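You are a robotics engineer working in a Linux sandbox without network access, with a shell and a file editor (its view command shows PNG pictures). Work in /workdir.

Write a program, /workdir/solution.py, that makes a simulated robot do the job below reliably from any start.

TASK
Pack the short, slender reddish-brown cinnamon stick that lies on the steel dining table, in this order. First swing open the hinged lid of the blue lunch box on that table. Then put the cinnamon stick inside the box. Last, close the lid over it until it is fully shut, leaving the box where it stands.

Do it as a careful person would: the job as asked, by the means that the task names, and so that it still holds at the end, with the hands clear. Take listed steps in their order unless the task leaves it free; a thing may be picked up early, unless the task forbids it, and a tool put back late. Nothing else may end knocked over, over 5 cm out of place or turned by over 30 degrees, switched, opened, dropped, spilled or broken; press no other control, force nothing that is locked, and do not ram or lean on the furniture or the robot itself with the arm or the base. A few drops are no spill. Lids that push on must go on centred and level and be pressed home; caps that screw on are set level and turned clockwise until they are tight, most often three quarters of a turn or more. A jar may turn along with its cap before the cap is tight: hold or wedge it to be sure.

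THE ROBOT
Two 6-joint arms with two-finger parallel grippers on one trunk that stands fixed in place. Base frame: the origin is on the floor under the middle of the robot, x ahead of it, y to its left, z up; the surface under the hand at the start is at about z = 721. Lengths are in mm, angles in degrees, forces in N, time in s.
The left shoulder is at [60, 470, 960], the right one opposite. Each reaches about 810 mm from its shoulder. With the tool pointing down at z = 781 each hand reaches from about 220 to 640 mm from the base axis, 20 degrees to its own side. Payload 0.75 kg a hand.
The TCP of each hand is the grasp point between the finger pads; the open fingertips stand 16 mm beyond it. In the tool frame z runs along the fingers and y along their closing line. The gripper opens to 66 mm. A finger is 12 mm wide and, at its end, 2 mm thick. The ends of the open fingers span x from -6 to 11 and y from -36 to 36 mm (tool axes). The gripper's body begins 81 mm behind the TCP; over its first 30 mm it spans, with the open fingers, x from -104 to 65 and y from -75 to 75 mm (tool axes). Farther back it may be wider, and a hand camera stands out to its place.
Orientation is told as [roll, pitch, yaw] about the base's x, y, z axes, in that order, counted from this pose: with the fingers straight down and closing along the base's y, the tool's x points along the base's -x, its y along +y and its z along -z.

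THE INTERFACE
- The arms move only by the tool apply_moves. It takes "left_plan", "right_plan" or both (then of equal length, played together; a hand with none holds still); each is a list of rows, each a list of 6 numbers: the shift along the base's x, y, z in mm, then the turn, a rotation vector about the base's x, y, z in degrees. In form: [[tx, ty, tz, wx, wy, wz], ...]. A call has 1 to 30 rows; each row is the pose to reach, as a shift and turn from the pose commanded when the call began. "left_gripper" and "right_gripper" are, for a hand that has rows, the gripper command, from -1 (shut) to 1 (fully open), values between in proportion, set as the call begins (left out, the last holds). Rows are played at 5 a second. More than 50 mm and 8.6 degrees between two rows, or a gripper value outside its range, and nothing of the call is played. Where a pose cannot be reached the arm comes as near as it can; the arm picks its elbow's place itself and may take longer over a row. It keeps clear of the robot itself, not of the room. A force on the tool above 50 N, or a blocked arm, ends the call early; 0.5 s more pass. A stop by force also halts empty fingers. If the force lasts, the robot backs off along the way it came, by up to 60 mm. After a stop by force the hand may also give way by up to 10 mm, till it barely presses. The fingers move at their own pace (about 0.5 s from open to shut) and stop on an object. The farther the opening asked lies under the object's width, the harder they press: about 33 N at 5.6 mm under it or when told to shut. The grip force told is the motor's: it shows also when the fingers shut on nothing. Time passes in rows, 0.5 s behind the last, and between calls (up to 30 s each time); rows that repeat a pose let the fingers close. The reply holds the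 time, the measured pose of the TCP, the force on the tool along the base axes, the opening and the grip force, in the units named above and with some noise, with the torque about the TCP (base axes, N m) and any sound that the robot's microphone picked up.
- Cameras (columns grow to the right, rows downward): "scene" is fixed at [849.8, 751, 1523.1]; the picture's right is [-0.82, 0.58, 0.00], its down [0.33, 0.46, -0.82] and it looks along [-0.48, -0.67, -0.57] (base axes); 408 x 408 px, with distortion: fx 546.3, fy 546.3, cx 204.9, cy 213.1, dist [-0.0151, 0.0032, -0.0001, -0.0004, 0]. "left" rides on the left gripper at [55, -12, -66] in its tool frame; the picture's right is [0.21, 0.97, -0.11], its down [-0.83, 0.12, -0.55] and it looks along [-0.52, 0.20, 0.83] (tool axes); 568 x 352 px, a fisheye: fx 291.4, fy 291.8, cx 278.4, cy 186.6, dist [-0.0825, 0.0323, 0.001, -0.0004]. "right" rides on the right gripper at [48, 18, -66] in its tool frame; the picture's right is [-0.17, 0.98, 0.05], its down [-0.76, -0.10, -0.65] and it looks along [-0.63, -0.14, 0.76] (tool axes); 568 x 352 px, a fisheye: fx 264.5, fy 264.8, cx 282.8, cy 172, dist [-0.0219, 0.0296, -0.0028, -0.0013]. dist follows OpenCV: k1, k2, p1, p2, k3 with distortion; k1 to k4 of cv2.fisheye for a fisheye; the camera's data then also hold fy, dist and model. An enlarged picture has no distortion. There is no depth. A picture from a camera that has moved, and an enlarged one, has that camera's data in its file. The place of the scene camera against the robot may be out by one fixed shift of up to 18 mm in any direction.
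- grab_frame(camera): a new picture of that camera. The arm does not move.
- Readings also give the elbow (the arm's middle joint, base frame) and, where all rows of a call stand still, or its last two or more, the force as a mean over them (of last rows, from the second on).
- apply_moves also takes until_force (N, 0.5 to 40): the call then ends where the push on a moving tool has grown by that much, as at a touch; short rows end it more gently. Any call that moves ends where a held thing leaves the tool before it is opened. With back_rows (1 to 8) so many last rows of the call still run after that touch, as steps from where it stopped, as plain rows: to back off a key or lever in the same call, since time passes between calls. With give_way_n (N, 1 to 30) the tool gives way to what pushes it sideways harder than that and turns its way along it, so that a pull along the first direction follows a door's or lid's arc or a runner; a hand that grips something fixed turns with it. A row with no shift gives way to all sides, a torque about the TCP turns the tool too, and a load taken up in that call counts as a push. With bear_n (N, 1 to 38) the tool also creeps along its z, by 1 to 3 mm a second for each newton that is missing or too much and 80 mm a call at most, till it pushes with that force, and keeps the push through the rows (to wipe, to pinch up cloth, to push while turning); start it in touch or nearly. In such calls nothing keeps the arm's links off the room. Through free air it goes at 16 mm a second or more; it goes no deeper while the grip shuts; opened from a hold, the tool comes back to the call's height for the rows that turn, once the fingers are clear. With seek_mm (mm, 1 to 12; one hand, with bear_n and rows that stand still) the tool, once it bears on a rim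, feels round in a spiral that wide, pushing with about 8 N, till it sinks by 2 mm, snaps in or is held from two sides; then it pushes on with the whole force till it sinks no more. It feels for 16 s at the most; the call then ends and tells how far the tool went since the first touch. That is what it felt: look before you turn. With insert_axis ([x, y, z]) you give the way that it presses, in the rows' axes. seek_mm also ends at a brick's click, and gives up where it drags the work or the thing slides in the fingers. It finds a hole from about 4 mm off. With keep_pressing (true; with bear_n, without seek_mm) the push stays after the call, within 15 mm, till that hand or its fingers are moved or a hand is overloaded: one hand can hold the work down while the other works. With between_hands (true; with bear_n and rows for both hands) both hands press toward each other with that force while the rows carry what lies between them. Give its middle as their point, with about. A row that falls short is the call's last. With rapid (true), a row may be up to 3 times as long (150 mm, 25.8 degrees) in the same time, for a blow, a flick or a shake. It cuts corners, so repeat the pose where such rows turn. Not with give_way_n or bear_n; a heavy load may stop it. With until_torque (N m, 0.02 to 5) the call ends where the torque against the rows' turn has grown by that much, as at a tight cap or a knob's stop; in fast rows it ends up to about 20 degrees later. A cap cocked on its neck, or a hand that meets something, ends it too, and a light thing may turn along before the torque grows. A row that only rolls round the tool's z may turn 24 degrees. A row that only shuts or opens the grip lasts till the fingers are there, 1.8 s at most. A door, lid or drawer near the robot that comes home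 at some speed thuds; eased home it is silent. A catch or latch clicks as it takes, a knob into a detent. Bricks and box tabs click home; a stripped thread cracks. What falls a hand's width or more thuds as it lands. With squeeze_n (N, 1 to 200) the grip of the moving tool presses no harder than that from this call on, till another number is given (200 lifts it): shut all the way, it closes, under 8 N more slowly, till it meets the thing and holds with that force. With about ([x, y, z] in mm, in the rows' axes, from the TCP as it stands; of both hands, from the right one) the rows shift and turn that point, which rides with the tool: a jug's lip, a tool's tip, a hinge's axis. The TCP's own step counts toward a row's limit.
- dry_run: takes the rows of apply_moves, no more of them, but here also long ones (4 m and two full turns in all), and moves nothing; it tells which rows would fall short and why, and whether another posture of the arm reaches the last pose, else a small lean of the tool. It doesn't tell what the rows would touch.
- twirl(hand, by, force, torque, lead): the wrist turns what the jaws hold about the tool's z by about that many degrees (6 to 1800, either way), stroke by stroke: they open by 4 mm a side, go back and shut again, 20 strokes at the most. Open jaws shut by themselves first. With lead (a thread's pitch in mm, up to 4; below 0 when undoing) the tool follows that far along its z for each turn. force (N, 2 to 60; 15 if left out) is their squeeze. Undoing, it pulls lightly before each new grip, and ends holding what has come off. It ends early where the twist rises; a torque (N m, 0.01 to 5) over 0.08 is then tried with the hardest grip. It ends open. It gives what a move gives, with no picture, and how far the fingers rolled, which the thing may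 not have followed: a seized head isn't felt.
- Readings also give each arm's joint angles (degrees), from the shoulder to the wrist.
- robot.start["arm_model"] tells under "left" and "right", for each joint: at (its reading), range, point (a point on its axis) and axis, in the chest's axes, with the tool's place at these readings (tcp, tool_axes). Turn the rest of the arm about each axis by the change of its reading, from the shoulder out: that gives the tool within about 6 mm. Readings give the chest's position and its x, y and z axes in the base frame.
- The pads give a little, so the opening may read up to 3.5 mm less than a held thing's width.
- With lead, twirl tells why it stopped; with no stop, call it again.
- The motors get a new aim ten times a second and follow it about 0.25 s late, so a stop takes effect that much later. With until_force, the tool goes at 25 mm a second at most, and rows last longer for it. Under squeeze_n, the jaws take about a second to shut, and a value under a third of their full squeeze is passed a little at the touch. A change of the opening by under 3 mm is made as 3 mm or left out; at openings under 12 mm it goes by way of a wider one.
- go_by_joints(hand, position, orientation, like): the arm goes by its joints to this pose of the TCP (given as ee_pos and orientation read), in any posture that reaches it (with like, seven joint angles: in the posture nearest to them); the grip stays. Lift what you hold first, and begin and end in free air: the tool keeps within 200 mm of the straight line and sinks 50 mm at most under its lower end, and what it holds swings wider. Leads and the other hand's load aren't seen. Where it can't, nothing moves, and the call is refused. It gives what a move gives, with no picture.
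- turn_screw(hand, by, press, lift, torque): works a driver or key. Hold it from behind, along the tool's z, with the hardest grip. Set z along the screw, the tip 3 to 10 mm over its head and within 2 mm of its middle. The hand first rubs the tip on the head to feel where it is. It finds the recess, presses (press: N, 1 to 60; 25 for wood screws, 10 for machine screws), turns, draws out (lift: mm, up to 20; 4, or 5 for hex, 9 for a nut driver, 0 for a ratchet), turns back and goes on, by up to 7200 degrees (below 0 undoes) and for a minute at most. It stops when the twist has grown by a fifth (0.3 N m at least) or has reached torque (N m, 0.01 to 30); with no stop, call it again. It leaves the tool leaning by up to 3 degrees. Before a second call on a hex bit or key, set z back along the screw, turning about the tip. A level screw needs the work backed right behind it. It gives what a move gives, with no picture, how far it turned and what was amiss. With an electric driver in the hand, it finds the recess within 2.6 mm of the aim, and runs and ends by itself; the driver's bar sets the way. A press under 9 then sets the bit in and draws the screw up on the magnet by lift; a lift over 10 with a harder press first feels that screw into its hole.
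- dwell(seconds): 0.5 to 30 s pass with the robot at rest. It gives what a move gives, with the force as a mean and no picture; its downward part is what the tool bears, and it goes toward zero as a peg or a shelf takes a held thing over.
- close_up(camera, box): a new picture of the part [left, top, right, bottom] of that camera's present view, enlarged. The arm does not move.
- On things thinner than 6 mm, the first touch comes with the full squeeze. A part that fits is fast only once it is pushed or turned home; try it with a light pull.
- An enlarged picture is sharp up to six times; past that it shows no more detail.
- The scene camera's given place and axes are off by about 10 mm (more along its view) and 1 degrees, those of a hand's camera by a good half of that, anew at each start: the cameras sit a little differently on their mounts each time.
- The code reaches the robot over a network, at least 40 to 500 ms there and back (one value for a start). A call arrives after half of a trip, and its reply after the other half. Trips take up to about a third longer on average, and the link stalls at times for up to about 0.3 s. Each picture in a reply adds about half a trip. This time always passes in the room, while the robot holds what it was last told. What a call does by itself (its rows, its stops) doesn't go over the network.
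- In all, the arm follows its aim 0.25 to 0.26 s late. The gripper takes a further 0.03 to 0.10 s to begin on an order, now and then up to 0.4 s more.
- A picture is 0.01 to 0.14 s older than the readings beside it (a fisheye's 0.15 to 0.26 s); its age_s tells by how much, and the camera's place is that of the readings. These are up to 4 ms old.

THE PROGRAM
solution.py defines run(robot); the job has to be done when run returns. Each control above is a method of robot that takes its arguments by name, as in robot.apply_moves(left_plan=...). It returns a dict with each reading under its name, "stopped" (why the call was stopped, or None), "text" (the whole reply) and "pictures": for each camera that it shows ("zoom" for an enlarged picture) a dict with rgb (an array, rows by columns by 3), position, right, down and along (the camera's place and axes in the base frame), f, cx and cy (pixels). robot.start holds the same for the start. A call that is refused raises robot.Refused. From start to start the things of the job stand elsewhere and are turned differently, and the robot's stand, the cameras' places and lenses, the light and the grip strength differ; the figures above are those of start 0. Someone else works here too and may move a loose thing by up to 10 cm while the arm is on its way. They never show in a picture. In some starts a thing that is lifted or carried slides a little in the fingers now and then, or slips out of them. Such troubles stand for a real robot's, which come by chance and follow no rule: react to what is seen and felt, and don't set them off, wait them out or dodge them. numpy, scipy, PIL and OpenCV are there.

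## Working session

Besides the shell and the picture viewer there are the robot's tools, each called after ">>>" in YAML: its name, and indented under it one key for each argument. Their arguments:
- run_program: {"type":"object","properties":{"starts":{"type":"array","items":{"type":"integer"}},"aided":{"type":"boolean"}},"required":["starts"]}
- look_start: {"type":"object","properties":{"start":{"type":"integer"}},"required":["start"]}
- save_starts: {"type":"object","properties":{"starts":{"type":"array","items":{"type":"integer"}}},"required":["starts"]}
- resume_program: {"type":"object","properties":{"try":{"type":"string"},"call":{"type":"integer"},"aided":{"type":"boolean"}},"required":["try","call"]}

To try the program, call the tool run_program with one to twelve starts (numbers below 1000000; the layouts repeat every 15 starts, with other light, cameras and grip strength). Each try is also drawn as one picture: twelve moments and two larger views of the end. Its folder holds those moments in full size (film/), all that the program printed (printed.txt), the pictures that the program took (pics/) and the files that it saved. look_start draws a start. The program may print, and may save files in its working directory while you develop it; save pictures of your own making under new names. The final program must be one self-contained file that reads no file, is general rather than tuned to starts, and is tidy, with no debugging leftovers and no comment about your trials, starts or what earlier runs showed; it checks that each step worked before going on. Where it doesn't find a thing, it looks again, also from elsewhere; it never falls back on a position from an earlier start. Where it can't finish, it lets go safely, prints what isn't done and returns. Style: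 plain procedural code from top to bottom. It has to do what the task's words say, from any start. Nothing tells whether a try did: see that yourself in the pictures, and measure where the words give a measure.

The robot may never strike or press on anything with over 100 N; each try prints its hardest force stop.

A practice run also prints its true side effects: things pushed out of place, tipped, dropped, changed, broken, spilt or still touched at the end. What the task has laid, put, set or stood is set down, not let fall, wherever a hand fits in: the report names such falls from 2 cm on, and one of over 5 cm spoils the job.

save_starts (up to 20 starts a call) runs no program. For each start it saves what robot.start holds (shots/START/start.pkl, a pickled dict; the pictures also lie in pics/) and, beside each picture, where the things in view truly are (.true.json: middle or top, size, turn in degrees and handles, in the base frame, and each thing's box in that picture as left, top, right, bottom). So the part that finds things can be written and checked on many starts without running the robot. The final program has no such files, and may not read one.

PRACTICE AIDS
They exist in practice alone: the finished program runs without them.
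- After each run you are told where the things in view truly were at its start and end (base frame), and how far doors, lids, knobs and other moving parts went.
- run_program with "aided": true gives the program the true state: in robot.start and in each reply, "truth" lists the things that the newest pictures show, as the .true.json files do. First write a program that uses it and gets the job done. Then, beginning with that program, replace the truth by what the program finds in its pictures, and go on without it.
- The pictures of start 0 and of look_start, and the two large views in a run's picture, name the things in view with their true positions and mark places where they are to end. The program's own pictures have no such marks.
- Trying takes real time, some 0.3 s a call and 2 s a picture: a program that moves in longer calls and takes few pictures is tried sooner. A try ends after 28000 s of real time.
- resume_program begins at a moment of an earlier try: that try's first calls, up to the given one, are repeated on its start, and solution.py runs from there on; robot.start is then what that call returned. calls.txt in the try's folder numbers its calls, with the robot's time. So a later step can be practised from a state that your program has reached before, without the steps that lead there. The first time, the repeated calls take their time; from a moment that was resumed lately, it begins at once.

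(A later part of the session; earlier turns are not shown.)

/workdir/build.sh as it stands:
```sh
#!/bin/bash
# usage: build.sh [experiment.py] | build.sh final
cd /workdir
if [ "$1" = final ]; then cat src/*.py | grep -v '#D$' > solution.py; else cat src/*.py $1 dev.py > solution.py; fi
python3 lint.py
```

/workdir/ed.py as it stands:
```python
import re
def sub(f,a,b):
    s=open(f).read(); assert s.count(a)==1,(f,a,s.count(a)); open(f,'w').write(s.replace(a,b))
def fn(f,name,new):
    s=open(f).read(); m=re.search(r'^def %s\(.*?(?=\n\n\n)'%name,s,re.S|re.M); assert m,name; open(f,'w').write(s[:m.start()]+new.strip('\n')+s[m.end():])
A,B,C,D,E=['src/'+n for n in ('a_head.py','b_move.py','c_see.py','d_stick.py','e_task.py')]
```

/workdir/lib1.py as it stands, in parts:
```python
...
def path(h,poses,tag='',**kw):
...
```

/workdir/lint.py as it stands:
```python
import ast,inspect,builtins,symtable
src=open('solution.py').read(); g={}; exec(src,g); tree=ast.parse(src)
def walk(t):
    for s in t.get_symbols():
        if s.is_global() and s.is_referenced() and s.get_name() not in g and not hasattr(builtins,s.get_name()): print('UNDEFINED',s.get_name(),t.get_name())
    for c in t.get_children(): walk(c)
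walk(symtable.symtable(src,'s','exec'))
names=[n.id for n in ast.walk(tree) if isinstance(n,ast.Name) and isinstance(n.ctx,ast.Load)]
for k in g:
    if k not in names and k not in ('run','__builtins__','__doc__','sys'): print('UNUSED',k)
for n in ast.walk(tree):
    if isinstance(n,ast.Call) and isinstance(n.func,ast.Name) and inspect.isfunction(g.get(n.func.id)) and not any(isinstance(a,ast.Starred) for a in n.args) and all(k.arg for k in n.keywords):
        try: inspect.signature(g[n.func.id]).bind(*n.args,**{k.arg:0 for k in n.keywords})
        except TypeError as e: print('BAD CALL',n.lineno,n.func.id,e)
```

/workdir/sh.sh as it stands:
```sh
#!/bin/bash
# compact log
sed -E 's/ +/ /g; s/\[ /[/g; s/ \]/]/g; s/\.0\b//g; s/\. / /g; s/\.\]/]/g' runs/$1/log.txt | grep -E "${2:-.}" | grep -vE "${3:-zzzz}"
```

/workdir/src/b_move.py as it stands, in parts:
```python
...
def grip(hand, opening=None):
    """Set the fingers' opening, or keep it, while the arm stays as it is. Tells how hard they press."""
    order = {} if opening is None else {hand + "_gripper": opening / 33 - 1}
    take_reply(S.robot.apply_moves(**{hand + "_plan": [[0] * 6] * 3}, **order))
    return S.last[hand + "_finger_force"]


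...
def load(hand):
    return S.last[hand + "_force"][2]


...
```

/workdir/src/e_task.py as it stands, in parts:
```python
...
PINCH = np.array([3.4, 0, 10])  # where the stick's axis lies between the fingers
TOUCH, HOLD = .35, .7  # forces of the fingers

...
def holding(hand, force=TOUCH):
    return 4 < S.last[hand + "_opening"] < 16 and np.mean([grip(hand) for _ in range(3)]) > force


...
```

>>> run_program:
  starts: [320,9,179,151,315,6,109,112]
  aided: true

```text
start 320: the program ran to its end; ended at 522 s after 277 calls; force stops 0; side effects: none; picture: runs/111_start320/film.png
truly, at the start (base frame, mm): lunch box lid middle [499.0, 86.0, 783.0], turned to -0.0 degrees (shut 0.0, open 105.0); cinnamon quill middle [312.0, -42.0, 717.0], turned -89.0 degrees; chopstick middle [400.0, 225.0, 713.0], turned 6.0 degrees; chopstick middle [398.0, 239.0, 713.0], turned 6.0 degrees; lunch box middle [502.0, 87.0, 734.0], turned -61.0 degrees; used rice bowl middle [387.0, 366.0, 737.0], turned -91.0 degrees
truly, at the end (base frame, mm): lunch box lid middle [504.0, 90.0, 783.0], turned to -0.0 degrees (shut 0.0, open 105.0); cinnamon quill middle [467.0, 136.0, 721.0], turned -62.0 degrees; used rice bowl middle [387.0, 366.0, 737.0], turned -91.0 degrees; chopstick middle [398.0, 239.0, 713.0], turned 6.0 degrees; chopstick middle [400.0, 225.0, 713.0], turned 6.0 degrees
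truly, parts that move: lunch box lid turns from 0 (shut) to 105 (open) degrees: -0 at the start, -0 to 105 on the way, -0 at the end; table drawer slides from 0 (shut) to 255 (open) mm: 0 at the start, 0 to 0 on the way, 0 at the end
Done: find the box and the stick
Done: open the lid
Done: lay the stick in the box
Done: shut the lid
Done: leave the box in its place

start 9: the program ran to its end; ended at 662 s after 317 calls; force stops 0; side effects: none; picture: runs/111_start9/film.png
truly, at the start (base frame, mm): lunch box lid middle [484.0, -107.0, 781.0], turned to -0.0 degrees (shut 0.0, open 105.0); cinnamon quill middle [312.0, 36.0, 723.0], turned -109.0 degrees; chopstick middle [494.0, 153.0, 720.0], turned 22.0 degrees; lunch box middle [484.0, -109.0, 738.0], turned 167.0 degrees; chopstick middle [520.0, 218.0, 720.0], turned 3.0 degrees; table drawer middle [393.0, 78.0, 620.0], slid to 0.0 (shut 0.0, open 255.0); used rice bowl middle [529.0, 317.0, 744.0], turned -55.0 degrees
truly, at the end (base frame, mm): lunch box lid middle [478.0, -107.0, 781.0], turned to -0.0 degrees (shut 0.0, open 105.0); used rice bowl middle [529.0, 317.0, 744.0], turned -55.0 degrees; chopstick middle [520.0, 218.0, 720.0], turned 3.0 degrees; chopstick middle [494.0, 153.0, 720.0], turned 22.0 degrees; lunch box middle [477.0, -109.0, 738.0], turned 167.0 degrees
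truly, parts that move: lunch box lid turns from 0 (shut) to 105 (open) degrees: -0 at the start, -0 to 105 on the way, -0 at the end; table drawer slides from 0 (shut) to 255 (open) mm: 0 at the start, 0 to 0 on the way, 0 at the end
Done: find the box and the stick
Done: open the lid
Done: lay the stick in the box
Done: shut the lid
Done: leave the box in its place

start 179: the program ran to its end; ended at 567 s after 276 calls; force stops 0; side effects: none; picture: runs/111_start179/film.png
truly, at the start (base frame, mm): lunch box lid middle [348.0, -170.0, 790.0], turned to -0.0 degrees (shut 0.0, open 105.0); cinnamon quill middle [294.0, -12.0, 730.0], turned -126.0 degrees; lunch box middle [347.0, -172.0, 745.0], turned 157.0 degrees; chopstick middle [371.0, 154.0, 727.0], turned -4.0 degrees; chopstick middle [372.0, 168.0, 727.0], turned -4.0 degrees; used rice bowl middle [379.0, 253.0, 751.0], turned -94.0 degrees; table drawer middle [396.0, 31.0, 627.0], slid to 0.0 (shut 0.0, open 255.0)
truly, at the end (base frame, mm): lunch box lid middle [342.0, -171.0, 790.0], turned to -0.0 degrees (shut 0.0, open 105.0); cinnamon quill middle [345.0, -164.0, 734.0], turned -112.0 degrees; used rice bowl middle [379.0, 253.0, 751.0], turned -94.0 degrees; lunch box middle [341.0, -173.0, 745.0], turned 158.0 degrees; chopstick middle [372.0, 168.0, 727.0], turned -4.0 degrees; chopstick middle [371.0, 154.0, 727.0], turned -4.0 degrees
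truly, parts that move: lunch box lid turns from 0 (shut) to 105 (open) degrees: -0 at the start, -0 to 105 on the way, -0 at the end; table drawer slides from 0 (shut) to 255 (open) mm: 0 at the start, 0 to 0 on the way, 0 at the end
Done: find the box and the stick
Done: open the lid
Done: lay the stick in the box
Done: shut the lid
Done: leave the box in its place

start 151: the program ran to its end; ended at 585 s after 294 calls; force stops 0; side effects: none; picture: runs/111_start151/film.png
truly, at the start (base frame, mm): lunch box lid middle [508.0, -62.0, 786.0], turned to -0.0 degrees (shut 0.0, open 105.0); cinnamon quill middle [262.0, 42.0, 729.0], turned -127.0 degrees; lunch box middle [508.0, -65.0, 743.0], turned -178.0 degrees; chopstick middle [411.0, 176.0, 726.0], turned 10.0 degrees; used rice bowl middle [417.0, 266.0, 749.0], turned -94.0 degrees; chopstick middle [429.0, 109.0, 726.0], turned -4.0 degrees; table drawer middle [351.0, 112.0, 626.0], slid to 0.0 (shut 0.0, open 255.0)
truly, at the end (base frame, mm): lunch box lid middle [509.0, -65.0, 786.0], turned to -0.0 degrees (shut 0.0, open 105.0); cinnamon quill middle [464.0, -51.0, 733.0], turned 91.0 degrees; used rice bowl middle [417.0, 266.0, 749.0], turned -94.0 degrees; chopstick middle [411.0, 176.0, 726.0], turned 10.0 degrees; chopstick middle [429.0, 109.0, 726.0], turned -4.0 degrees
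truly, parts that move: lunch box lid turns from 0 (shut) to 105 (open) degrees: -0 at the start, -0 to 105 on the way, -0 at the end; table drawer slides from 0 (shut) to 255 (open) mm: 0 at the start, 0 to 0 on the way, 0 at the end
Done: find the box and the stick
Done: open the lid
Done: lay the stick in the box
Done: shut the lid
Done: leave the box in its place

start 315: the program ran to its end; ended at 486 s after 265 calls; force stops 0; side effects: none; picture: runs/111_start315/film.png
truly, at the start (base frame, mm): lunch box lid middle [460.0, 25.0, 785.0], turned to -0.0 degrees (shut 0.0, open 105.0); cinnamon quill middle [290.0, 5.0, 728.0], turned 71.0 degrees; chopstick middle [371.0, 296.0, 724.0], turned 1.0 degrees; chopstick middle [370.0, 310.0, 724.0], turned 1.0 degrees; lunch box middle [460.0, 28.0, 742.0], turned -6.0 degrees; used rice bowl middle [301.0, 395.0, 748.0], turned -101.0 degrees; table drawer middle [357.0, 76.0, 624.0], slid to 0.0 (shut 0.0, open 255.0)
truly, at the end (base frame, mm): lunch box lid middle [461.0, 28.0, 785.0], turned to -0.0 degrees (shut 0.0, open 105.0); cinnamon quill middle [411.0, 21.0, 732.0], turned 85.0 degrees; lunch box top [461.0, 30.0, 725.0], turned -6.0 degrees; used rice bowl middle [301.0, 395.0, 748.0], turned -101.0 degrees; chopstick middle [370.0, 310.0, 724.0], turned 1.0 degrees; chopstick middle [371.0, 296.0, 724.0], turned 1.0 degrees
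truly, parts that move: lunch box lid turns from 0 (shut) to 105 (open) degrees: -0 at the start, -0 to 105 on the way, -0 at the end; table drawer slides from 0 (shut) to 255 (open) mm: 0 at the start, 0 to 0 on the way, 0 at the end
Done: find the box and the stick
Done: open the lid
Done: lay the stick in the box
Done: shut the lid
Done: leave the box in its place

start 6: the program ran to its end; ended at 636 s after 303 calls; force stops 0; side effects: none; picture: runs/111_start6/film.png
truly, at the start (base frame, mm): lunch box lid middle [347.0, 107.0, 785.0], turned to -0.0 degrees (shut 0.0, open 105.0); cinnamon quill middle [247.0, -63.0, 728.0], turned -45.0 degrees; lunch box middle [349.0, 107.0, 743.0], turned -87.0 degrees; used rice bowl middle [291.0, 376.0, 749.0], turned -93.0 degrees; chopstick middle [308.0, 265.0, 726.0], turned 3.0 degrees; chopstick middle [309.0, 251.0, 726.0], turned 3.0 degrees; table drawer middle [360.0, 132.0, 626.0], slid to 0.0 (shut 0.0, open 255.0)
truly, at the end (base frame, mm): lunch box lid middle [350.0, 103.0, 785.0], turned to -0.0 degrees (shut 0.0, open 105.0); lunch box top [352.0, 103.0, 726.0], turned -83.0 degrees; used rice bowl middle [291.0, 376.0, 749.0], turned -93.0 degrees; chopstick middle [308.0, 265.0, 726.0], turned 3.0 degrees; chopstick middle [309.0, 251.0, 726.0], turned 3.0 degrees; lunch box middle [352.0, 103.0, 743.0], turned -83.0 degrees
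truly, parts that move: lunch box lid turns from 0 (shut) to 105 (open) degrees: -0 at the start, -0 to 105 on the way, -0 at the end; table drawer slides from 0 (shut) to 255 (open) mm: 0 at the start, 0 to 0 on the way, 0 at the end
Done: find the box and the stick
Done: open the lid
Done: lay the stick in the box
Done: shut the lid
Done: leave the box in its place

start 109: the program ran to its end; ended at 600 s after 316 calls; force stops 0; side effects: none; picture: runs/111_start109/film.png
truly, at the start (base frame, mm): lunch box lid middle [552.0, -23.0, 784.0], turned to -0.0 degrees (shut 0.0, open 105.0); cinnamon quill middle [343.0, 143.0, 723.0], turned 128.0 degrees; chopstick middle [400.0, 277.0, 720.0], turned -4.0 degrees; chopstick middle [401.0, 291.0, 720.0], turned -4.0 degrees; used rice bowl middle [408.0, 376.0, 744.0], turned -94.0 degrees; lunch box middle [555.0, -23.0, 739.0], turned -93.0 degrees
truly, at the end (base frame, mm): lunch box lid middle [556.0, -28.0, 784.0], turned to -0.0 degrees (shut 0.0, open 105.0); cinnamon quill middle [555.0, 24.0, 727.0], turned 85.0 degrees; used rice bowl middle [408.0, 376.0, 744.0], turned -94.0 degrees; chopstick middle [401.0, 291.0, 720.0], turned -4.0 degrees; chopstick middle [400.0, 277.0, 720.0], turned -4.0 degrees
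truly, parts that move: lunch box lid turns from 0 (shut) to 105 (open) degrees: -0 at the start, -0 to 105 on the way, -0 at the end; table drawer slides from 0 (shut) to 255 (open) mm: 0 at the start, 0 to 0 on the way, 0 at the end
Done: find the box and the stick
Done: open the lid
Done: lay the stick in the box
Done: shut the lid
Done: leave the box in its place

start 112: the program ran to its end; ended at 827 s after 327 calls; force stops 1, the hardest at 50 N; side effects: none; picture: runs/111_start112/film.png
truly, at the start (base frame, mm): lunch box lid middle [511.0, 223.0, 790.0], turned to -0.0 degrees (shut 0.0, open 105.0); cinnamon quill middle [310.0, 202.0, 727.0], turned 111.0 degrees; used rice bowl middle [357.0, 471.0, 748.0], turned -104.0 degrees; lunch box middle [513.0, 224.0, 743.0], turned -66.0 degrees; chopstick middle [420.0, 371.0, 724.0], turned 4.0 degrees; chopstick middle [419.0, 385.0, 724.0], turned 4.0 degrees; table drawer middle [416.0, 173.0, 624.0], slid to 0.0 (shut 0.0, open 255.0)
truly, at the end (base frame, mm): lunch box lid middle [518.0, 223.0, 790.0], turned to -0.0 degrees (shut 0.0, open 105.0); cinnamon quill middle [500.0, 243.0, 731.0], turned 61.0 degrees; lunch box top [520.0, 225.0, 725.0], turned -59.0 degrees; used rice bowl middle [357.0, 471.0, 748.0], turned -104.0 degrees; chopstick middle [420.0, 371.0, 724.0], turned 4.0 degrees; chopstick middle [419.0, 385.0, 724.0], turned 4.0 degrees; lunch box middle [520.0, 225.0, 743.0], turned -59.0 degrees
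truly, parts that move: lunch box lid turns from 0 (shut) to 105 (open) degrees: -0 at the start, -0 to 105 on the way, -0 at the end; table drawer slides from 0 (shut) to 255 (open) mm: 0 at the start, 0 to 0 on the way, 0 at the end
Done: find the box and the stick
Setback: stopped in row 2 (right hand): the force on the tool passed its limit at 50 N (the readings are from after the stop); the commanded pose is now the measured one
Done: open the lid
Done: lay the stick in the box
Done: shut the lid
Done: leave the box in its place
```

```bash
cd /workdir && cp -r src /tmp/src_bak8 && cat > t_cy.py <<'EOF'
import pickle,sys,glob,numpy as np
for d in sorted(sum((glob.glob('runs/%s*/log.pkl'%a) for a in sys.argv[1:]),[])):
    L=pickle.load(open(d,'rb')); out=[]
    for h in ('left','right'):
        for i,x in enumerate(L):
            if abs((x[1].get(h+'_gripper',9)+1)*33-28)<.01:
                j=max(k for k in range(i) if h+'_gripper' in L[k][1]); R=[y[2] for y in L[j:i] if h+'_opening' in y[2]]
                f=[r[h+'_finger_force'] for r in R]; t=[t for y in L[:i] for t in y[2].get('truth',[]) if t['name']=='cinnamon quill' and 'size' in t]
                out.append('%s d%.1f cmd%.1f o%.1f f %.1f..%.1f mean %.1f stops %d'%(h[0],t[0]['size'][1]/4.75 if t else 0,(L[j][1][h+'_gripper']+1)*33,R[0][h+'_opening'],min(f),max(f),np.mean(f),sum(bool(r['stopped']) for r in R)))
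    print(d[5:-8],*out)
EOF
python3 t_cy.py 111; ./sh.sh 111_start112 'PLAN|SETBACK|stopped|LID|GOAL' | cut -c1-250; python3 t_jam.py $(ls runs | grep ^111) | sed -E 's/\|[^|]*\|[^|]*\|[^|]*\|/|../' | cut -c1-150
```

```text
111_start109 l d11.6 cmd11.5 o11.5 f 0.4..1.7 mean 1.1 stops 0
111_start112 l d11.6 cmd11.2 o11.2 f 0.6..1.9 mean 1.2 stops 0
111_start151 r d12.2 cmd12.5 o12.4 f 0.1..1.7 mean 1.1 stops 0
111_start179 r d10.9 cmd10.6 o10.8 f 1.3..2.2 mean 1.8 stops 0
111_start315 l d12.0 cmd12.3 o12.2 f 0.4..2.3 mean 1.1 stops 0
111_start320 l d12.2 cmd12.4 o12.2 f 0.0..1.9 mean 0.9 stops 0
111_start6 l d10.7 cmd10.5 o10.6 f 0.6..1.7 mean 1.0 stops 0
111_start9 r d11.4 cmd11.3 o11.4 f 0.5..2.4 mean 1.3 stops 0
LID 0.29 -0
PLAN the box's wall {'cost': 62, 'hand': 'left', 'touch': {'cost': 15, 'slope': 8, 'how': (70, 42, 90, 0, 8)}, 'push': {'cost': 293, 'wall': 0, 'along': -30, 'shift': [-62, -28, 0], 'place': [461, 191, 718, -54, 1, 0]}, 'start': [1, 44, 79, -125, -65
GOAL [-9.4 -89.3 11.9] 0 -30 [-53.8 -31.2 11.8] (70, 42, 90, 0, 8)
LID 0.1 -0
PLAN the box's wall {'cost': 32, 'hand': 'left', 'touch': {'cost': 11, 'slope': 8, 'how': (0, 42, 270, 5, 8)}, 'push': {'cost': 19, 'wall': 1, 'along': 0, 'shift': [47, -59, 0], 'place': [506, 133, 719, -51, 1, 0]}, 'start': [12, 9, 149, 120, 33, -64
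GOAL [47.1 -59.9 -2.4] 1 0 [47.4 -59.4 0] (0, 42, 270, 5, 8)
LID 0.05 -0
PLAN the catch {'cost': 25, 'front': 'right', 'end': -1, 'dip': 50, 'touch': {'cost': 14, 'slope': 8, 'how': (45, 42, 270, -2, 8)}, 'along': -33}
#81 release_catch/bear l [547 220 786] e [0.6 5.2 2.6] q [13 52 75 52 62 -28] d5 -0.49 F [4 0 0] 0 23.8 r [420 109 767] e [-2.1 2.4 -5.7] q [57 58 62 9 16 27] d5 -2.6 F [1 3 -1] 31.9 stopped in row 2 (right hand): the force on the tool passed its lim
SETBACK open_lid stopped in row 2 (right hand): the force on the tool passed its limit at 50 N (the readings are from after the stop); the commanded pose is now the measured one
LID -0.16 -0
PLAN the catch {'cost': 28, 'front': 'right', 'end': 1, 'dip': 50, 'touch': {'cost': 15, 'slope': 8, 'how': (60, 42, 270, -1, 8)}, 'along': 33}
LID 2.5 2.5
PLAN the lid's rim {'cost': 24, 'prop': {'hand': 'right', 'spot': (0, -66, 90), 'lower': 1, 'shut': (0, 30), 'wide': (0, -60), 'swing': {'stages': [(1, -20), (1, 3), (7, 5), (15, 7), (25, 9), (25, -20)], 'spots': [(0, -66, 90)], 'shut_tilts': (20, 30
LID 106.36 105
PLAN the stick {'cost': 5, 'hand': 'left', 'take': (180, 0, 0), 'start': [54, 15, 120, -0, 45, 73], 'lay': (array([-25., -12., 10]), 30, 0, 0)}
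LID 105.43 105
PLAN the lid's rim {'hand': 'left', 'spot': (-100, -25, 0), 'lower': -1, 'shut': (0, 42), 'wide': (0, 0), 'swing': {'stages': [(np.float64(105.4275052094644), -20), (np.float64(105.4275052094644), np.float64(32)), (80, 21), (55, 21), (30, 17), (14, 1
LID 1.98 2.5
PLAN the lid's top {'cost': -42, 'hand': 'left', 'start': [39, 40, 63, 4, 75, 126]}
LID -0.08 -0
PLAN the box's wall {'cost': 83, 'hand': 'right', 'touch': {'cost': 15, 'slope': 8, 'how': (-70, 42, 90, 0, 8)}, 'push': {'cost': 178, 'wall': 3, 'along': 32, 'shift': [-47, 60, 0], 'place': [476, 200, 718, -66, 1, 0]}, 'start': [40, 49, 69, -138, -2
GOAL [3 81.1 -13.7] 3 32 [-35.4 59 -13.9] (-70, 42, 90, 0, 8)
LID 0 -0
PLAN the box's wall {'cost': 33, 'hand': 'left', 'touch': {'cost': 8, 'slope': 8, 'how': (0, 42, 0, 0, 8)}, 'push': {'cost': 24, 'wall': 2, 'along': 0, 'shift': [43, 21, 0], 'place': [517, 218, 718, -64, 1, 0]}, 'start': [65, 32, 102, -57, 63, 127]}
GOAL [40.6 24.8 -1.6] 2 0 [43.2 20.9 0] (0, 42, 0, 0, 8)
LID 0.08 -0
111_109 s1.04 105:d36 l  5 u 27 m 0|.. 14:d12 l  0 u  7 m 0|  8:d 5 l  0 u  9 m 0|  3:d-22 l 13 u 30 m 0
111_112 s1.07 105:d31 l  6 u 27 m 0|.. 14:d10 l  2 u  6 m 1|  9:d 6 l  2 u  7 m 1|  2:d-23 l 16 u 30 m 1
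111_151 s0.99 105:d32 l 11 u 25 m 0|.. 12:d10 l -2 u 12 m 0|  6:d 4 l -3 u 15 m 0|  3:d-19 l 14 u 28 m 1
111_179 s1.02 105:d33 l  4 u 30 m 0|.. 17:d17 l  5 u  3 m 0| 11:d13 l  5 u  4 m 0|  3:d-22 l 11 u 32 m 1
111_315 s0.99 105:d33 l 10 u 25 m 0|.. 14:d11 l -0 u 10 m 0|  9:d 7 l -0 u 12 m 0|  3:d-19 l 15 u 27 m 0
111_320 s1.12 105:d32 l  9 u 24 m 0|.. 15:d11 l  2 u  6 m 1|  8:d 7 l  2 u  7 m 1|  3:d-22 l 16 u 28 m 1
111_6 s0.97 105:d35 l  4 u 29 m 0|.. 10:d 7 l -2 u 14 m 0|  5:d 1 l -2 u 19 m 1|  3:d-22 l 16 u 35 m 1
111_9 s0.98 105:d32 l 10 u 26 m 0|.. 13:d10 l  1 u  9 m 1|  8:d 7 l  1 u 11 m 1|  3:d-21 l 15 u 28 m 1
```

```bash
cd /workdir && cat > /tmp/e5.py <<'EOF'
import sys; sys.path.insert(0,'/workdir')
from ed import *
sub(E,"TOUCH, HOLD = .35, .7","TOUCH, HOLD = .25, .7")
sub(E,"np.mean([grip(hand) for _ in range(3)])","np.mean([grip(hand) for _ in range(5)])")
EOF
python3 /tmp/e5.py; cat x_fault.py
```

```text
_run = run
def experiment(robot):
    g = globals(); n = dict(carry=0, approach=0, plans=0, take=0)
    rng = np.random.default_rng(int(abs(robot.start['left_ee_pos'][0]) * 10 + robot.start['right_ee_pos'][2] * 100))
    o_carry, o_look, o_pack, o_packing = carry, look_at_lid, pack_stick, packing_plans
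    when = rng.integers(1, 4)
    def look2():
        lid = o_look(); n['approach'] += 1
        if n['approach'] == when:
            d = np.r_[rot(Z, rng.uniform(0, 360)) @ X * rng.uniform(30, 60), rng.uniform(-15, 15), 0, 0]
            S.known[BOX] += d; S.home = S.home + d; note('FAULT box', d); print('fault box', when, d.round())
        return lid
    def carry2(hand, place):
        n['carry'] += 1
        if n['carry'] == 1:
            glide(hand, *raised(pose(hand), place[0][2] - pose(hand)[0][2]))
            f = rng.uniform(.1, .55); print('fault drop', round(f, 2))
            follow(hand, stepped(hand, [joints(hand), joints(hand) * (1 - f) + f * inverse(hand, *place)], 14))
            grip(hand, 25, SQUEEZE); grip(hand, 0, SQUEEZE)
            raise Setback('FAULT drop')
        return o_carry(hand, place)
    def pack2(a):
        if a == 0:
            S.stick = S.stick + rot(Z, rng.choice([90, -90])) @ X * 80
        return o_pack(a)
    g.update(carry=carry2, look_at_lid=look2, pack_stick=pack2)
    _run(robot)
```

```bash
cd /workdir && python3 - <<'EOF'
s=open('x_fault.py').read()
s=s.replace("grip(hand, 25, SQUEEZE); grip(hand, 0, SQUEEZE)","grip(hand, 20); grip(hand, 11)")
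s=s.replace("    g.update(carry=carry2,","""    o_moved = box_moved
    def moved2(camera):
        n['take'] += 1
        return n['take'] == 1 or o_moved(camera)
    g.update(box_moved=moved2, carry=carry2,""")
open('x_fault.py','w').write(s)
EOF
./build.sh x_fault.py
```

```text
UNUSED experiment
```

>>> run_program:
  starts: [9,179,41,42]
  aided: true

```text
start 9: the program ran to its end; ended at 1123 s after 580 calls; force stops 0; side effects: none; picture: runs/112_start9/film.png
truly, at the start (base frame, mm): lunch box lid middle [484.0, -107.0, 781.0], turned to -0.0 degrees (shut 0.0, open 105.0); cinnamon quill middle [312.0, 36.0, 723.0], turned -109.0 degrees; chopstick middle [494.0, 153.0, 720.0], turned 22.0 degrees; lunch box middle [484.0, -109.0, 738.0], turned 167.0 degrees; chopstick middle [520.0, 218.0, 720.0], turned 3.0 degrees; table drawer middle [393.0, 78.0, 620.0], slid to 0.0 (shut 0.0, open 255.0); used rice bowl middle [529.0, 317.0, 744.0], turned -55.0 degrees
truly, at the end (base frame, mm): lunch box lid middle [485.0, -96.0, 781.0], turned to -0.0 degrees (shut 0.0, open 105.0); used rice bowl middle [529.0, 317.0, 744.0], turned -55.0 degrees; chopstick middle [520.0, 218.0, 720.0], turned 3.0 degrees; chopstick middle [494.0, 153.0, 720.0], turned 22.0 degrees; lunch box middle [485.0, -99.0, 738.0], turned 169.0 degrees
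truly, parts that move: lunch box lid turns from 0 (shut) to 105 (open) degrees: -0 at the start, -0 to 105 on the way, -0 at the end; table drawer slides from 0 (shut) to 255 (open) mm: 0 at the start, 0 to 0 on the way, 0 at the end
Done: find the box and the stick
fault box 1 [ 8. 32.  0. -8.  0.  0.]
Setback: the box has been moved
Done: open the lid
Setback: the stick lies elsewhere now
Setback: the box has been moved
fault drop 0.2
Setback: FAULT drop
Done: lay the stick in the box
Done: shut the lid
Done: leave the box in its place

start 179: the program ran to its end; ended at 900 s after 493 calls; force stops 0; side effects: none; picture: runs/112_start179/film.png
truly, at the start (base frame, mm): lunch box lid middle [348.0, -170.0, 790.0], turned to -0.0 degrees (shut 0.0, open 105.0); cinnamon quill middle [294.0, -12.0, 730.0], turned -126.0 degrees; lunch box middle [347.0, -172.0, 745.0], turned 157.0 degrees; chopstick middle [371.0, 154.0, 727.0], turned -4.0 degrees; chopstick middle [372.0, 168.0, 727.0], turned -4.0 degrees; used rice bowl middle [379.0, 253.0, 751.0], turned -94.0 degrees; table drawer middle [396.0, 31.0, 627.0], slid to 0.0 (shut 0.0, open 255.0)
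truly, at the end (base frame, mm): lunch box lid middle [344.0, -167.0, 790.0], turned to -0.0 degrees (shut 0.0, open 105.0); cinnamon quill middle [347.0, -158.0, 734.0], turned -141.0 degrees; used rice bowl middle [379.0, 253.0, 751.0], turned -94.0 degrees; lunch box middle [343.0, -169.0, 745.0], turned 159.0 degrees; chopstick middle [372.0, 168.0, 727.0], turned -4.0 degrees; chopstick middle [371.0, 154.0, 727.0], turned -4.0 degrees
truly, parts that move: lunch box lid turns from 0 (shut) to 105 (open) degrees: -0 at the start, -0 to 105 on the way, -0 at the end; table drawer slides from 0 (shut) to 255 (open) mm: 0 at the start, 0 to 0 on the way, 0 at the end
Done: find the box and the stick
fault box 3 [ 26. -25.   0. -14.   0.   0.]
Setback: the box has been moved
Done: open the lid
Setback: the box has been moved
fault drop 0.16
Setback: FAULT drop
Done: lay the stick in the box
Done: shut the lid
Done: leave the box in its place

start 41: the program ran to its end; ended at 939 s after 487 calls; force stops 0; side effects: none; picture: runs/112_start41/film.png
truly, at the start (base frame, mm): lunch box lid middle [499.0, -25.0, 785.0], turned to -0.0 degrees (shut 0.0, open 105.0); cinnamon quill middle [331.0, 141.0, 725.0], turned 64.0 degrees; chopstick middle [478.0, 206.0, 722.0], turned -5.0 degrees; chopstick middle [474.0, 241.0, 722.0], turned 3.0 degrees; used rice bowl middle [433.0, 348.0, 746.0], turned -72.0 degrees; lunch box middle [499.0, -23.0, 740.0], turned 0.0 degrees; table drawer middle [408.0, 102.0, 622.0], slid to 0.0 (shut 0.0, open 255.0)
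truly, at the end (base frame, mm): lunch box lid middle [530.0, -16.0, 785.0], turned to -0.0 degrees (shut 0.0, open 105.0); cinnamon quill middle [475.0, -27.0, 729.0], turned 93.0 degrees; lunch box top [530.0, -13.0, 723.0], turned 3.0 degrees; used rice bowl middle [433.0, 348.0, 746.0], turned -72.0 degrees; chopstick middle [474.0, 241.0, 722.0], turned 3.0 degrees; chopstick middle [478.0, 206.0, 722.0], turned -5.0 degrees
truly, parts that move: lunch box lid turns from 0 (shut) to 105 (open) degrees: -0 at the start, -0 to 105 on the way, -0 at the end; table drawer slides from 0 (shut) to 255 (open) mm: 0 at the start, 0 to 0 on the way, 0 at the end
Done: find the box and the stick
fault box 3 [32. 11.  0.  2.  0.  0.]
Done: open the lid
Setback: the stick is not where it was
Setback: the box has been moved
fault drop 0.28
Setback: FAULT drop
Done: lay the stick in the box
Done: shut the lid
Done: leave the box in its place

start 42: the program ran to its end; ended at 756 s after 453 calls; force stops 0; side effects: none; picture: runs/112_start42/film.png
truly, at the start (base frame, mm): lunch box lid middle [536.0, -102.0, 780.0], turned to -0.0 degrees (shut 0.0, open 105.0); cinnamon quill middle [321.0, -83.0, 717.0], turned -171.0 degrees; chopstick middle [459.0, 164.0, 713.0], turned -16.0 degrees; chopstick middle [458.0, 217.0, 713.0], turned -13.0 degrees; lunch box middle [538.0, -100.0, 733.0], turned -53.0 degrees; table drawer middle [382.0, 85.0, 613.0], slid to 0.0 (shut 0.0, open 255.0)
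truly, at the end (base frame, mm): lunch box lid middle [540.0, -102.0, 780.0], turned to -0.0 degrees (shut 0.0, open 105.0); cinnamon quill middle [550.0, -102.0, 721.0], turned -141.0 degrees; lunch box top [543.0, -100.0, 715.0], turned -50.0 degrees; chopstick middle [458.0, 217.0, 713.0], turned -13.0 degrees; used rice bowl middle [552.0, 331.0, 737.0], turned -73.0 degrees; chopstick middle [459.0, 164.0, 713.0], turned -16.0 degrees
truly, parts that move: lunch box lid turns from 0 (shut) to 105 (open) degrees: -0 at the start, -0 to 105 on the way, -0 at the end; table drawer slides from 0 (shut) to 255 (open) mm: 0 at the start, 0 to 0 on the way, 0 at the end
Done: find the box and the stick
fault box 2 [-35. -34.   0.   7.   0.   0.]
Setback: the box has been moved
Done: open the lid
Setback: the stick is not where it was
Setback: the box has been moved
fault drop 0.2
Setback: FAULT drop
Done: lay the stick in the box
Done: shut the lid
Done: leave the box in its place
```

```bash
cd /workdir && cp -r src /tmp/src_bak9 && ./build.sh final && wc -l solution.py && awk 'length>120{print FILENAME": "FNR}' solution.py; grep -n -i "note(\|truth\|pickle\|open(\|#D\|start [0-9]" solution.py; python3 -c "import ast,sys; ast.parse(open('solution.py').read()); import solution; print('ok')"; sed -n 1,40p solution.py; cp solution.py /tmp/final_v2.py
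```

```text
1595 solution.py
ok
"""Open the lunch box, lay the cinnamon stick in it and press the lid shut.

The box is light and its catch is stiff. So one hand backs the box up from behind while the
other sets one fingertip on the body's rim, the other under the lid's lip, and twists. It props
the lid up, and the first hand swings it with its open fingers as a fork. Where the arms cannot
get at both sides of the box, it is slid a little aside for the work, and back afterwards.

Every step looks first and is repeated until the cameras show that its work is done.
Lengths are in mm, angles in degrees, forces in N.
"""
from contextlib import suppress
from functools import lru_cache
from itertools import compress, groupby, product
from types import SimpleNamespace

import cv2
import numpy as np
from scipy.optimize import least_squares
from scipy.spatial import ConvexHull
from scipy.spatial.distance import cdist
from scipy.spatial.transform import Rotation

X, Y, Z = np.eye(3)
SIDE = {"left": 1, "right": -1}
OTHER = {"left": "right", "right": "left"}
S = SimpleNamespace()  # the robot, its last readings, the arms' aims and what is known of the room


class Setback(Exception):
    """A step did not work."""


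# ---------------------------------------------------------------- geometry

def unit(v):
    return v / (np.linalg.norm(v, axis=-1, keepdims=True) + 1e-12)


def rot(axis, degrees=1.0):
    return cv2.Rodrigues(np.radians(degrees) * np.asarray(axis, float))[0]
```

>>> run_program:
  starts: [4500,4501,4502,4503,4504,4505,4506,4507]

```text
start 4500: the program ran to its end; ended at 627 s after 281 calls; force stops 0; side effects: none; picture: runs/113_start4500/film.png
truly, at the start (base frame, mm): lunch box lid middle [460.0, 26.0, 785.0], turned to -0.0 degrees (shut 0.0, open 105.0); cinnamon quill middle [290.0, 5.0, 728.0], turned 71.0 degrees; chopstick middle [371.0, 296.0, 724.0], turned 1.0 degrees; chopstick middle [370.0, 310.0, 724.0], turned 1.0 degrees; lunch box middle [460.0, 28.0, 742.0], turned -6.0 degrees; used rice bowl middle [301.0, 395.0, 748.0], turned -101.0 degrees
truly, at the end (base frame, mm): lunch box lid middle [461.0, 40.0, 785.0], turned to -0.0 degrees (shut 0.0, open 105.0); cinnamon quill middle [410.0, 31.0, 732.0], turned 83.0 degrees; lunch box top [461.0, 42.0, 725.0], turned -6.0 degrees; used rice bowl middle [301.0, 395.0, 748.0], turned -101.0 degrees; chopstick middle [370.0, 310.0, 724.0], turned 1.0 degrees; chopstick middle [371.0, 296.0, 724.0], turned 1.0 degrees
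truly, parts that move: lunch box lid turns from 0 (shut) to 105 (open) degrees: -0 at the start, -0 to 105 on the way, -0 at the end; table drawer slides from 0 (shut) to 255 (open) mm: 0 at the start, 0 to 0 on the way, 0 at the end
Done: find the box and the stick
Done: open the lid
Done: lay the stick in the box
Done: shut the lid
Done: leave the box in its place

start 4501: the program ran to its end; ended at 585 s after 299 calls; force stops 0; side effects: none; picture: runs/113_start4501/film.png
truly, at the start (base frame, mm): lunch box lid middle [508.0, -63.0, 786.0], turned to -0.0 degrees (shut 0.0, open 105.0); cinnamon quill middle [262.0, 42.0, 729.0], turned -127.0 degrees; lunch box middle [508.0, -65.0, 743.0], turned -178.0 degrees; chopstick middle [412.0, 176.0, 726.0], turned 10.0 degrees; chopstick middle [429.0, 109.0, 726.0], turned -4.0 degrees; used rice bowl middle [417.0, 265.0, 749.0], turned -94.0 degrees
truly, at the end (base frame, mm): lunch box lid middle [508.0, -74.0, 786.0], turned to -0.0 degrees (shut 0.0, open 105.0); used rice bowl middle [417.0, 265.0, 749.0], turned -94.0 degrees; chopstick middle [412.0, 176.0, 726.0], turned 10.0 degrees; chopstick middle [429.0, 109.0, 726.0], turned -4.0 degrees
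truly, parts that move: lunch box lid turns from 0 (shut) to 105 (open) degrees: -0 at the start, -0 to 105 on the way, -0 at the end; table drawer slides from 0 (shut) to 255 (open) mm: 0 at the start, 0 to 0 on the way, 0 at the end
Done: find the box and the stick
Done: open the lid
Done: lay the stick in the box
Done: shut the lid
Done: leave the box in its place

start 4502: the program ran to its end; ended at 460 s after 250 calls; force stops 0; side effects: none; picture: runs/113_start4502/film.png
truly, at the start (base frame, mm): lunch box lid middle [540.0, 90.0, 791.0], turned to -0.0 degrees (shut 0.0, open 105.0); cinnamon quill middle [339.0, 109.0, 727.0], turned -56.0 degrees; lunch box middle [541.0, 92.0, 744.0], turned -32.0 degrees; chopstick middle [400.0, 249.0, 724.0], turned 0.0 degrees; chopstick middle [400.0, 263.0, 724.0], turned 0.0 degrees; table drawer middle [423.0, 128.0, 624.0], slid to 0.0 (shut 0.0, open 255.0)
truly, at the end (base frame, mm): lunch box lid middle [542.0, 96.0, 791.0], turned to -0.0 degrees (shut 0.0, open 105.0); cinnamon quill middle [527.0, 108.0, 731.0], turned -30.0 degrees; used rice bowl middle [435.0, 383.0, 748.0], turned -111.0 degrees; chopstick middle [400.0, 263.0, 724.0], turned 0.0 degrees; chopstick middle [400.0, 249.0, 724.0], turned 0.0 degrees
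truly, parts that move: lunch box lid turns from 0 (shut) to 105 (open) degrees: -0 at the start, -0 to 105 on the way, -0 at the end; table drawer slides from 0 (shut) to 255 (open) mm: 0 at the start, 0 to 0 on the way, 0 at the end
Done: find the box and the stick
Done: open the lid
Done: lay the stick in the box
Done: shut the lid
Done: leave the box in its place

start 4503: the program ran to its end; ended at 471 s after 252 calls; force stops 0; side effects: none; picture: runs/113_start4503/film.png
truly, at the start (base frame, mm): lunch box lid middle [576.0, -82.0, 789.0], turned to -0.0 degrees (shut 0.0, open 105.0); cinnamon quill middle [361.0, -259.0, 732.0], turned -6.0 degrees; chopstick middle [416.0, 84.0, 729.0], turned -22.0 degrees; chopstick middle [458.0, 101.0, 729.0], turned -16.0 degrees; used rice bowl middle [453.0, 210.0, 753.0], turned -39.0 degrees; table drawer middle [415.0, 40.0, 629.0], slid to 0.0 (shut 0.0, open 255.0); lunch box middle [577.0, -80.0, 746.0], turned -27.0 degrees
truly, at the end (base frame, mm): lunch box lid middle [575.0, -83.0, 789.0], turned to -0.0 degrees (shut 0.0, open 105.0); cinnamon quill middle [529.0, -66.0, 736.0], turned -56.0 degrees; lunch box top [576.0, -81.0, 730.0], turned -26.0 degrees; used rice bowl middle [453.0, 210.0, 753.0], turned -39.0 degrees; chopstick middle [416.0, 84.0, 729.0], turned -22.0 degrees; chopstick middle [458.0, 101.0, 729.0], turned -16.0 degrees
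truly, parts that move: lunch box lid turns from 0 (shut) to 105 (open) degrees: -0 at the start, -0 to 105 on the way, -0 at the end; table drawer slides from 0 (shut) to 255 (open) mm: 0 at the start, 0 to 0 on the way, 0 at the end
Done: find the box and the stick
Done: open the lid
Done: lay the stick in the box
Done: shut the lid
Done: leave the box in its place

start 4504: the program ran to its end; ended at 656 s after 306 calls; force stops 0; side effects: none; picture: runs/113_start4504/film.png
truly, at the start (base frame, mm): lunch box lid middle [552.0, -23.0, 784.0], turned to -0.0 degrees (shut 0.0, open 105.0); cinnamon quill middle [343.0, 143.0, 723.0], turned 128.0 degrees; chopstick middle [400.0, 277.0, 720.0], turned -4.0 degrees; chopstick middle [401.0, 291.0, 720.0], turned -4.0 degrees; lunch box middle [555.0, -23.0, 739.0], turned -93.0 degrees; used rice bowl middle [408.0, 376.0, 744.0], turned -94.0 degrees; table drawer middle [368.0, 102.0, 620.0], slid to 0.0 (shut 0.0, open 255.0)
truly, at the end (base frame, mm): lunch box lid middle [554.0, -24.0, 784.0], turned to -0.0 degrees (shut 0.0, open 105.0); cinnamon quill middle [555.0, 27.0, 727.0], turned 54.0 degrees; used rice bowl middle [408.0, 376.0, 744.0], turned -94.0 degrees; chopstick middle [401.0, 291.0, 720.0], turned -4.0 degrees; chopstick middle [400.0, 277.0, 720.0], turned -4.0 degrees
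truly, parts that move: lunch box lid turns from 0 (shut) to 105 (open) degrees: -0 at the start, -0 to 105 on the way, -0 at the end; table drawer slides from 0 (shut) to 255 (open) mm: 0 at the start, 0 to 0 on the way, 0 at the end
Done: find the box and the stick
Done: open the lid
Done: lay the stick in the box
Done: shut the lid
Done: leave the box in its place

start 4505: the program ran to its end; ended at 519 s after 278 calls; force stops 0; side effects: none; picture: runs/113_start4505/film.png
truly, at the start (base frame, mm): lunch box lid middle [499.0, 86.0, 783.0], turned to -0.0 degrees (shut 0.0, open 105.0); cinnamon quill middle [312.0, -42.0, 717.0], turned -89.0 degrees; chopstick middle [400.0, 225.0, 713.0], turned 6.0 degrees; chopstick middle [398.0, 239.0, 713.0], turned 6.0 degrees; lunch box middle [502.0, 87.0, 734.0], turned -61.0 degrees; used rice bowl middle [387.0, 365.0, 737.0], turned -91.0 degrees
truly, at the end (base frame, mm): lunch box lid middle [507.0, 89.0, 783.0], turned to -0.0 degrees (shut 0.0, open 105.0); cinnamon quill middle [469.0, 133.0, 721.0], turned -89.0 degrees; used rice bowl middle [387.0, 365.0, 737.0], turned -91.0 degrees; chopstick middle [398.0, 239.0, 713.0], turned 6.0 degrees; chopstick middle [400.0, 225.0, 713.0], turned 6.0 degrees
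truly, parts that move: lunch box lid turns from 0 (shut) to 105 (open) degrees: -0 at the start, -0 to 105 on the way, -0 at the end; table drawer slides from 0 (shut) to 255 (open) mm: 0 at the start, 0 to 0 on the way, 0 at the end
Done: find the box and the stick
Done: open the lid
Done: lay the stick in the box
Done: shut the lid
Done: leave the box in its place

start 4506: the program ran to its end; ended at 612 s after 315 calls; force stops 0; side effects: none; picture: runs/113_start4506/film.png
truly, at the start (base frame, mm): lunch box lid middle [347.0, 107.0, 785.0], turned to -0.0 degrees (shut 0.0, open 105.0); cinnamon quill middle [247.0, -63.0, 728.0], turned -45.0 degrees; lunch box top [349.0, 107.0, 726.0], turned -87.0 degrees; lunch box middle [349.0, 107.0, 743.0], turned -87.0 degrees; chopstick middle [309.0, 251.0, 726.0], turned 3.0 degrees; chopstick middle [308.0, 265.0, 726.0], turned 3.0 degrees; used rice bowl middle [291.0, 376.0, 749.0], turned -93.0 degrees; table drawer middle [360.0, 132.0, 626.0], slid to 0.0 (shut 0.0, open 255.0)
truly, at the end (base frame, mm): lunch box lid middle [351.0, 105.0, 785.0], turned to -0.0 degrees (shut 0.0, open 105.0); cinnamon quill middle [359.0, 101.0, 732.0], turned 30.0 degrees; lunch box top [353.0, 105.0, 726.0], turned -91.0 degrees; used rice bowl middle [291.0, 376.0, 749.0], turned -93.0 degrees; chopstick middle [308.0, 265.0, 726.0], turned 3.0 degrees; chopstick middle [309.0, 251.0, 726.0], turned 3.0 degrees; lunch box middle [353.0, 105.0, 743.0], turned -91.0 degrees
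truly, parts that move: lunch box lid turns from 0 (shut) to 105 (open) degrees: -0 at the start, -0 to 105 on the way, -0 at the end; table drawer slides from 0 (shut) to 255 (open) mm: 0 at the start, 0 to 0 on the way, 0 at the end
Done: find the box and the stick
Done: open the lid
Done: lay the stick in the box
Done: shut the lid
Done: leave the box in its place

start 4507: the program ran to its end; ended at 718 s after 311 calls; force stops 0; side effects: none; picture: runs/113_start4507/film.png
truly, at the start (base frame, mm): lunch box lid middle [511.0, 223.0, 790.0], turned to -0.0 degrees (shut 0.0, open 105.0); cinnamon quill middle [310.0, 202.0, 727.0], turned 111.0 degrees; used rice bowl middle [357.0, 471.0, 748.0], turned -104.0 degrees; chopstick middle [419.0, 385.0, 724.0], turned 4.0 degrees; chopstick middle [420.0, 371.0, 724.0], turned 4.0 degrees; lunch box middle [513.0, 224.0, 743.0], turned -66.0 degrees
truly, at the end (base frame, mm): lunch box lid middle [516.0, 216.0, 790.0], turned to -0.0 degrees (shut 0.0, open 105.0); cinnamon quill middle [515.0, 237.0, 731.0], turned 114.0 degrees; used rice bowl middle [357.0, 471.0, 748.0], turned -104.0 degrees; chopstick middle [420.0, 371.0, 724.0], turned 4.0 degrees; chopstick middle [419.0, 385.0, 724.0], turned 4.0 degrees; lunch box middle [519.0, 217.0, 743.0], turned -66.0 degrees
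truly, parts that move: lunch box lid turns from 0 (shut) to 105 (open) degrees: -0 at the start, -0 to 105 on the way, -0 at the end; table drawer slides from 0 (shut) to 255 (open) mm: 0 at the start, 0 to 0 on the way, 0 at the end
Done: find the box and the stick
Done: open the lid
Done: lay the stick in the box
Done: shut the lid
Done: leave the box in its place
```

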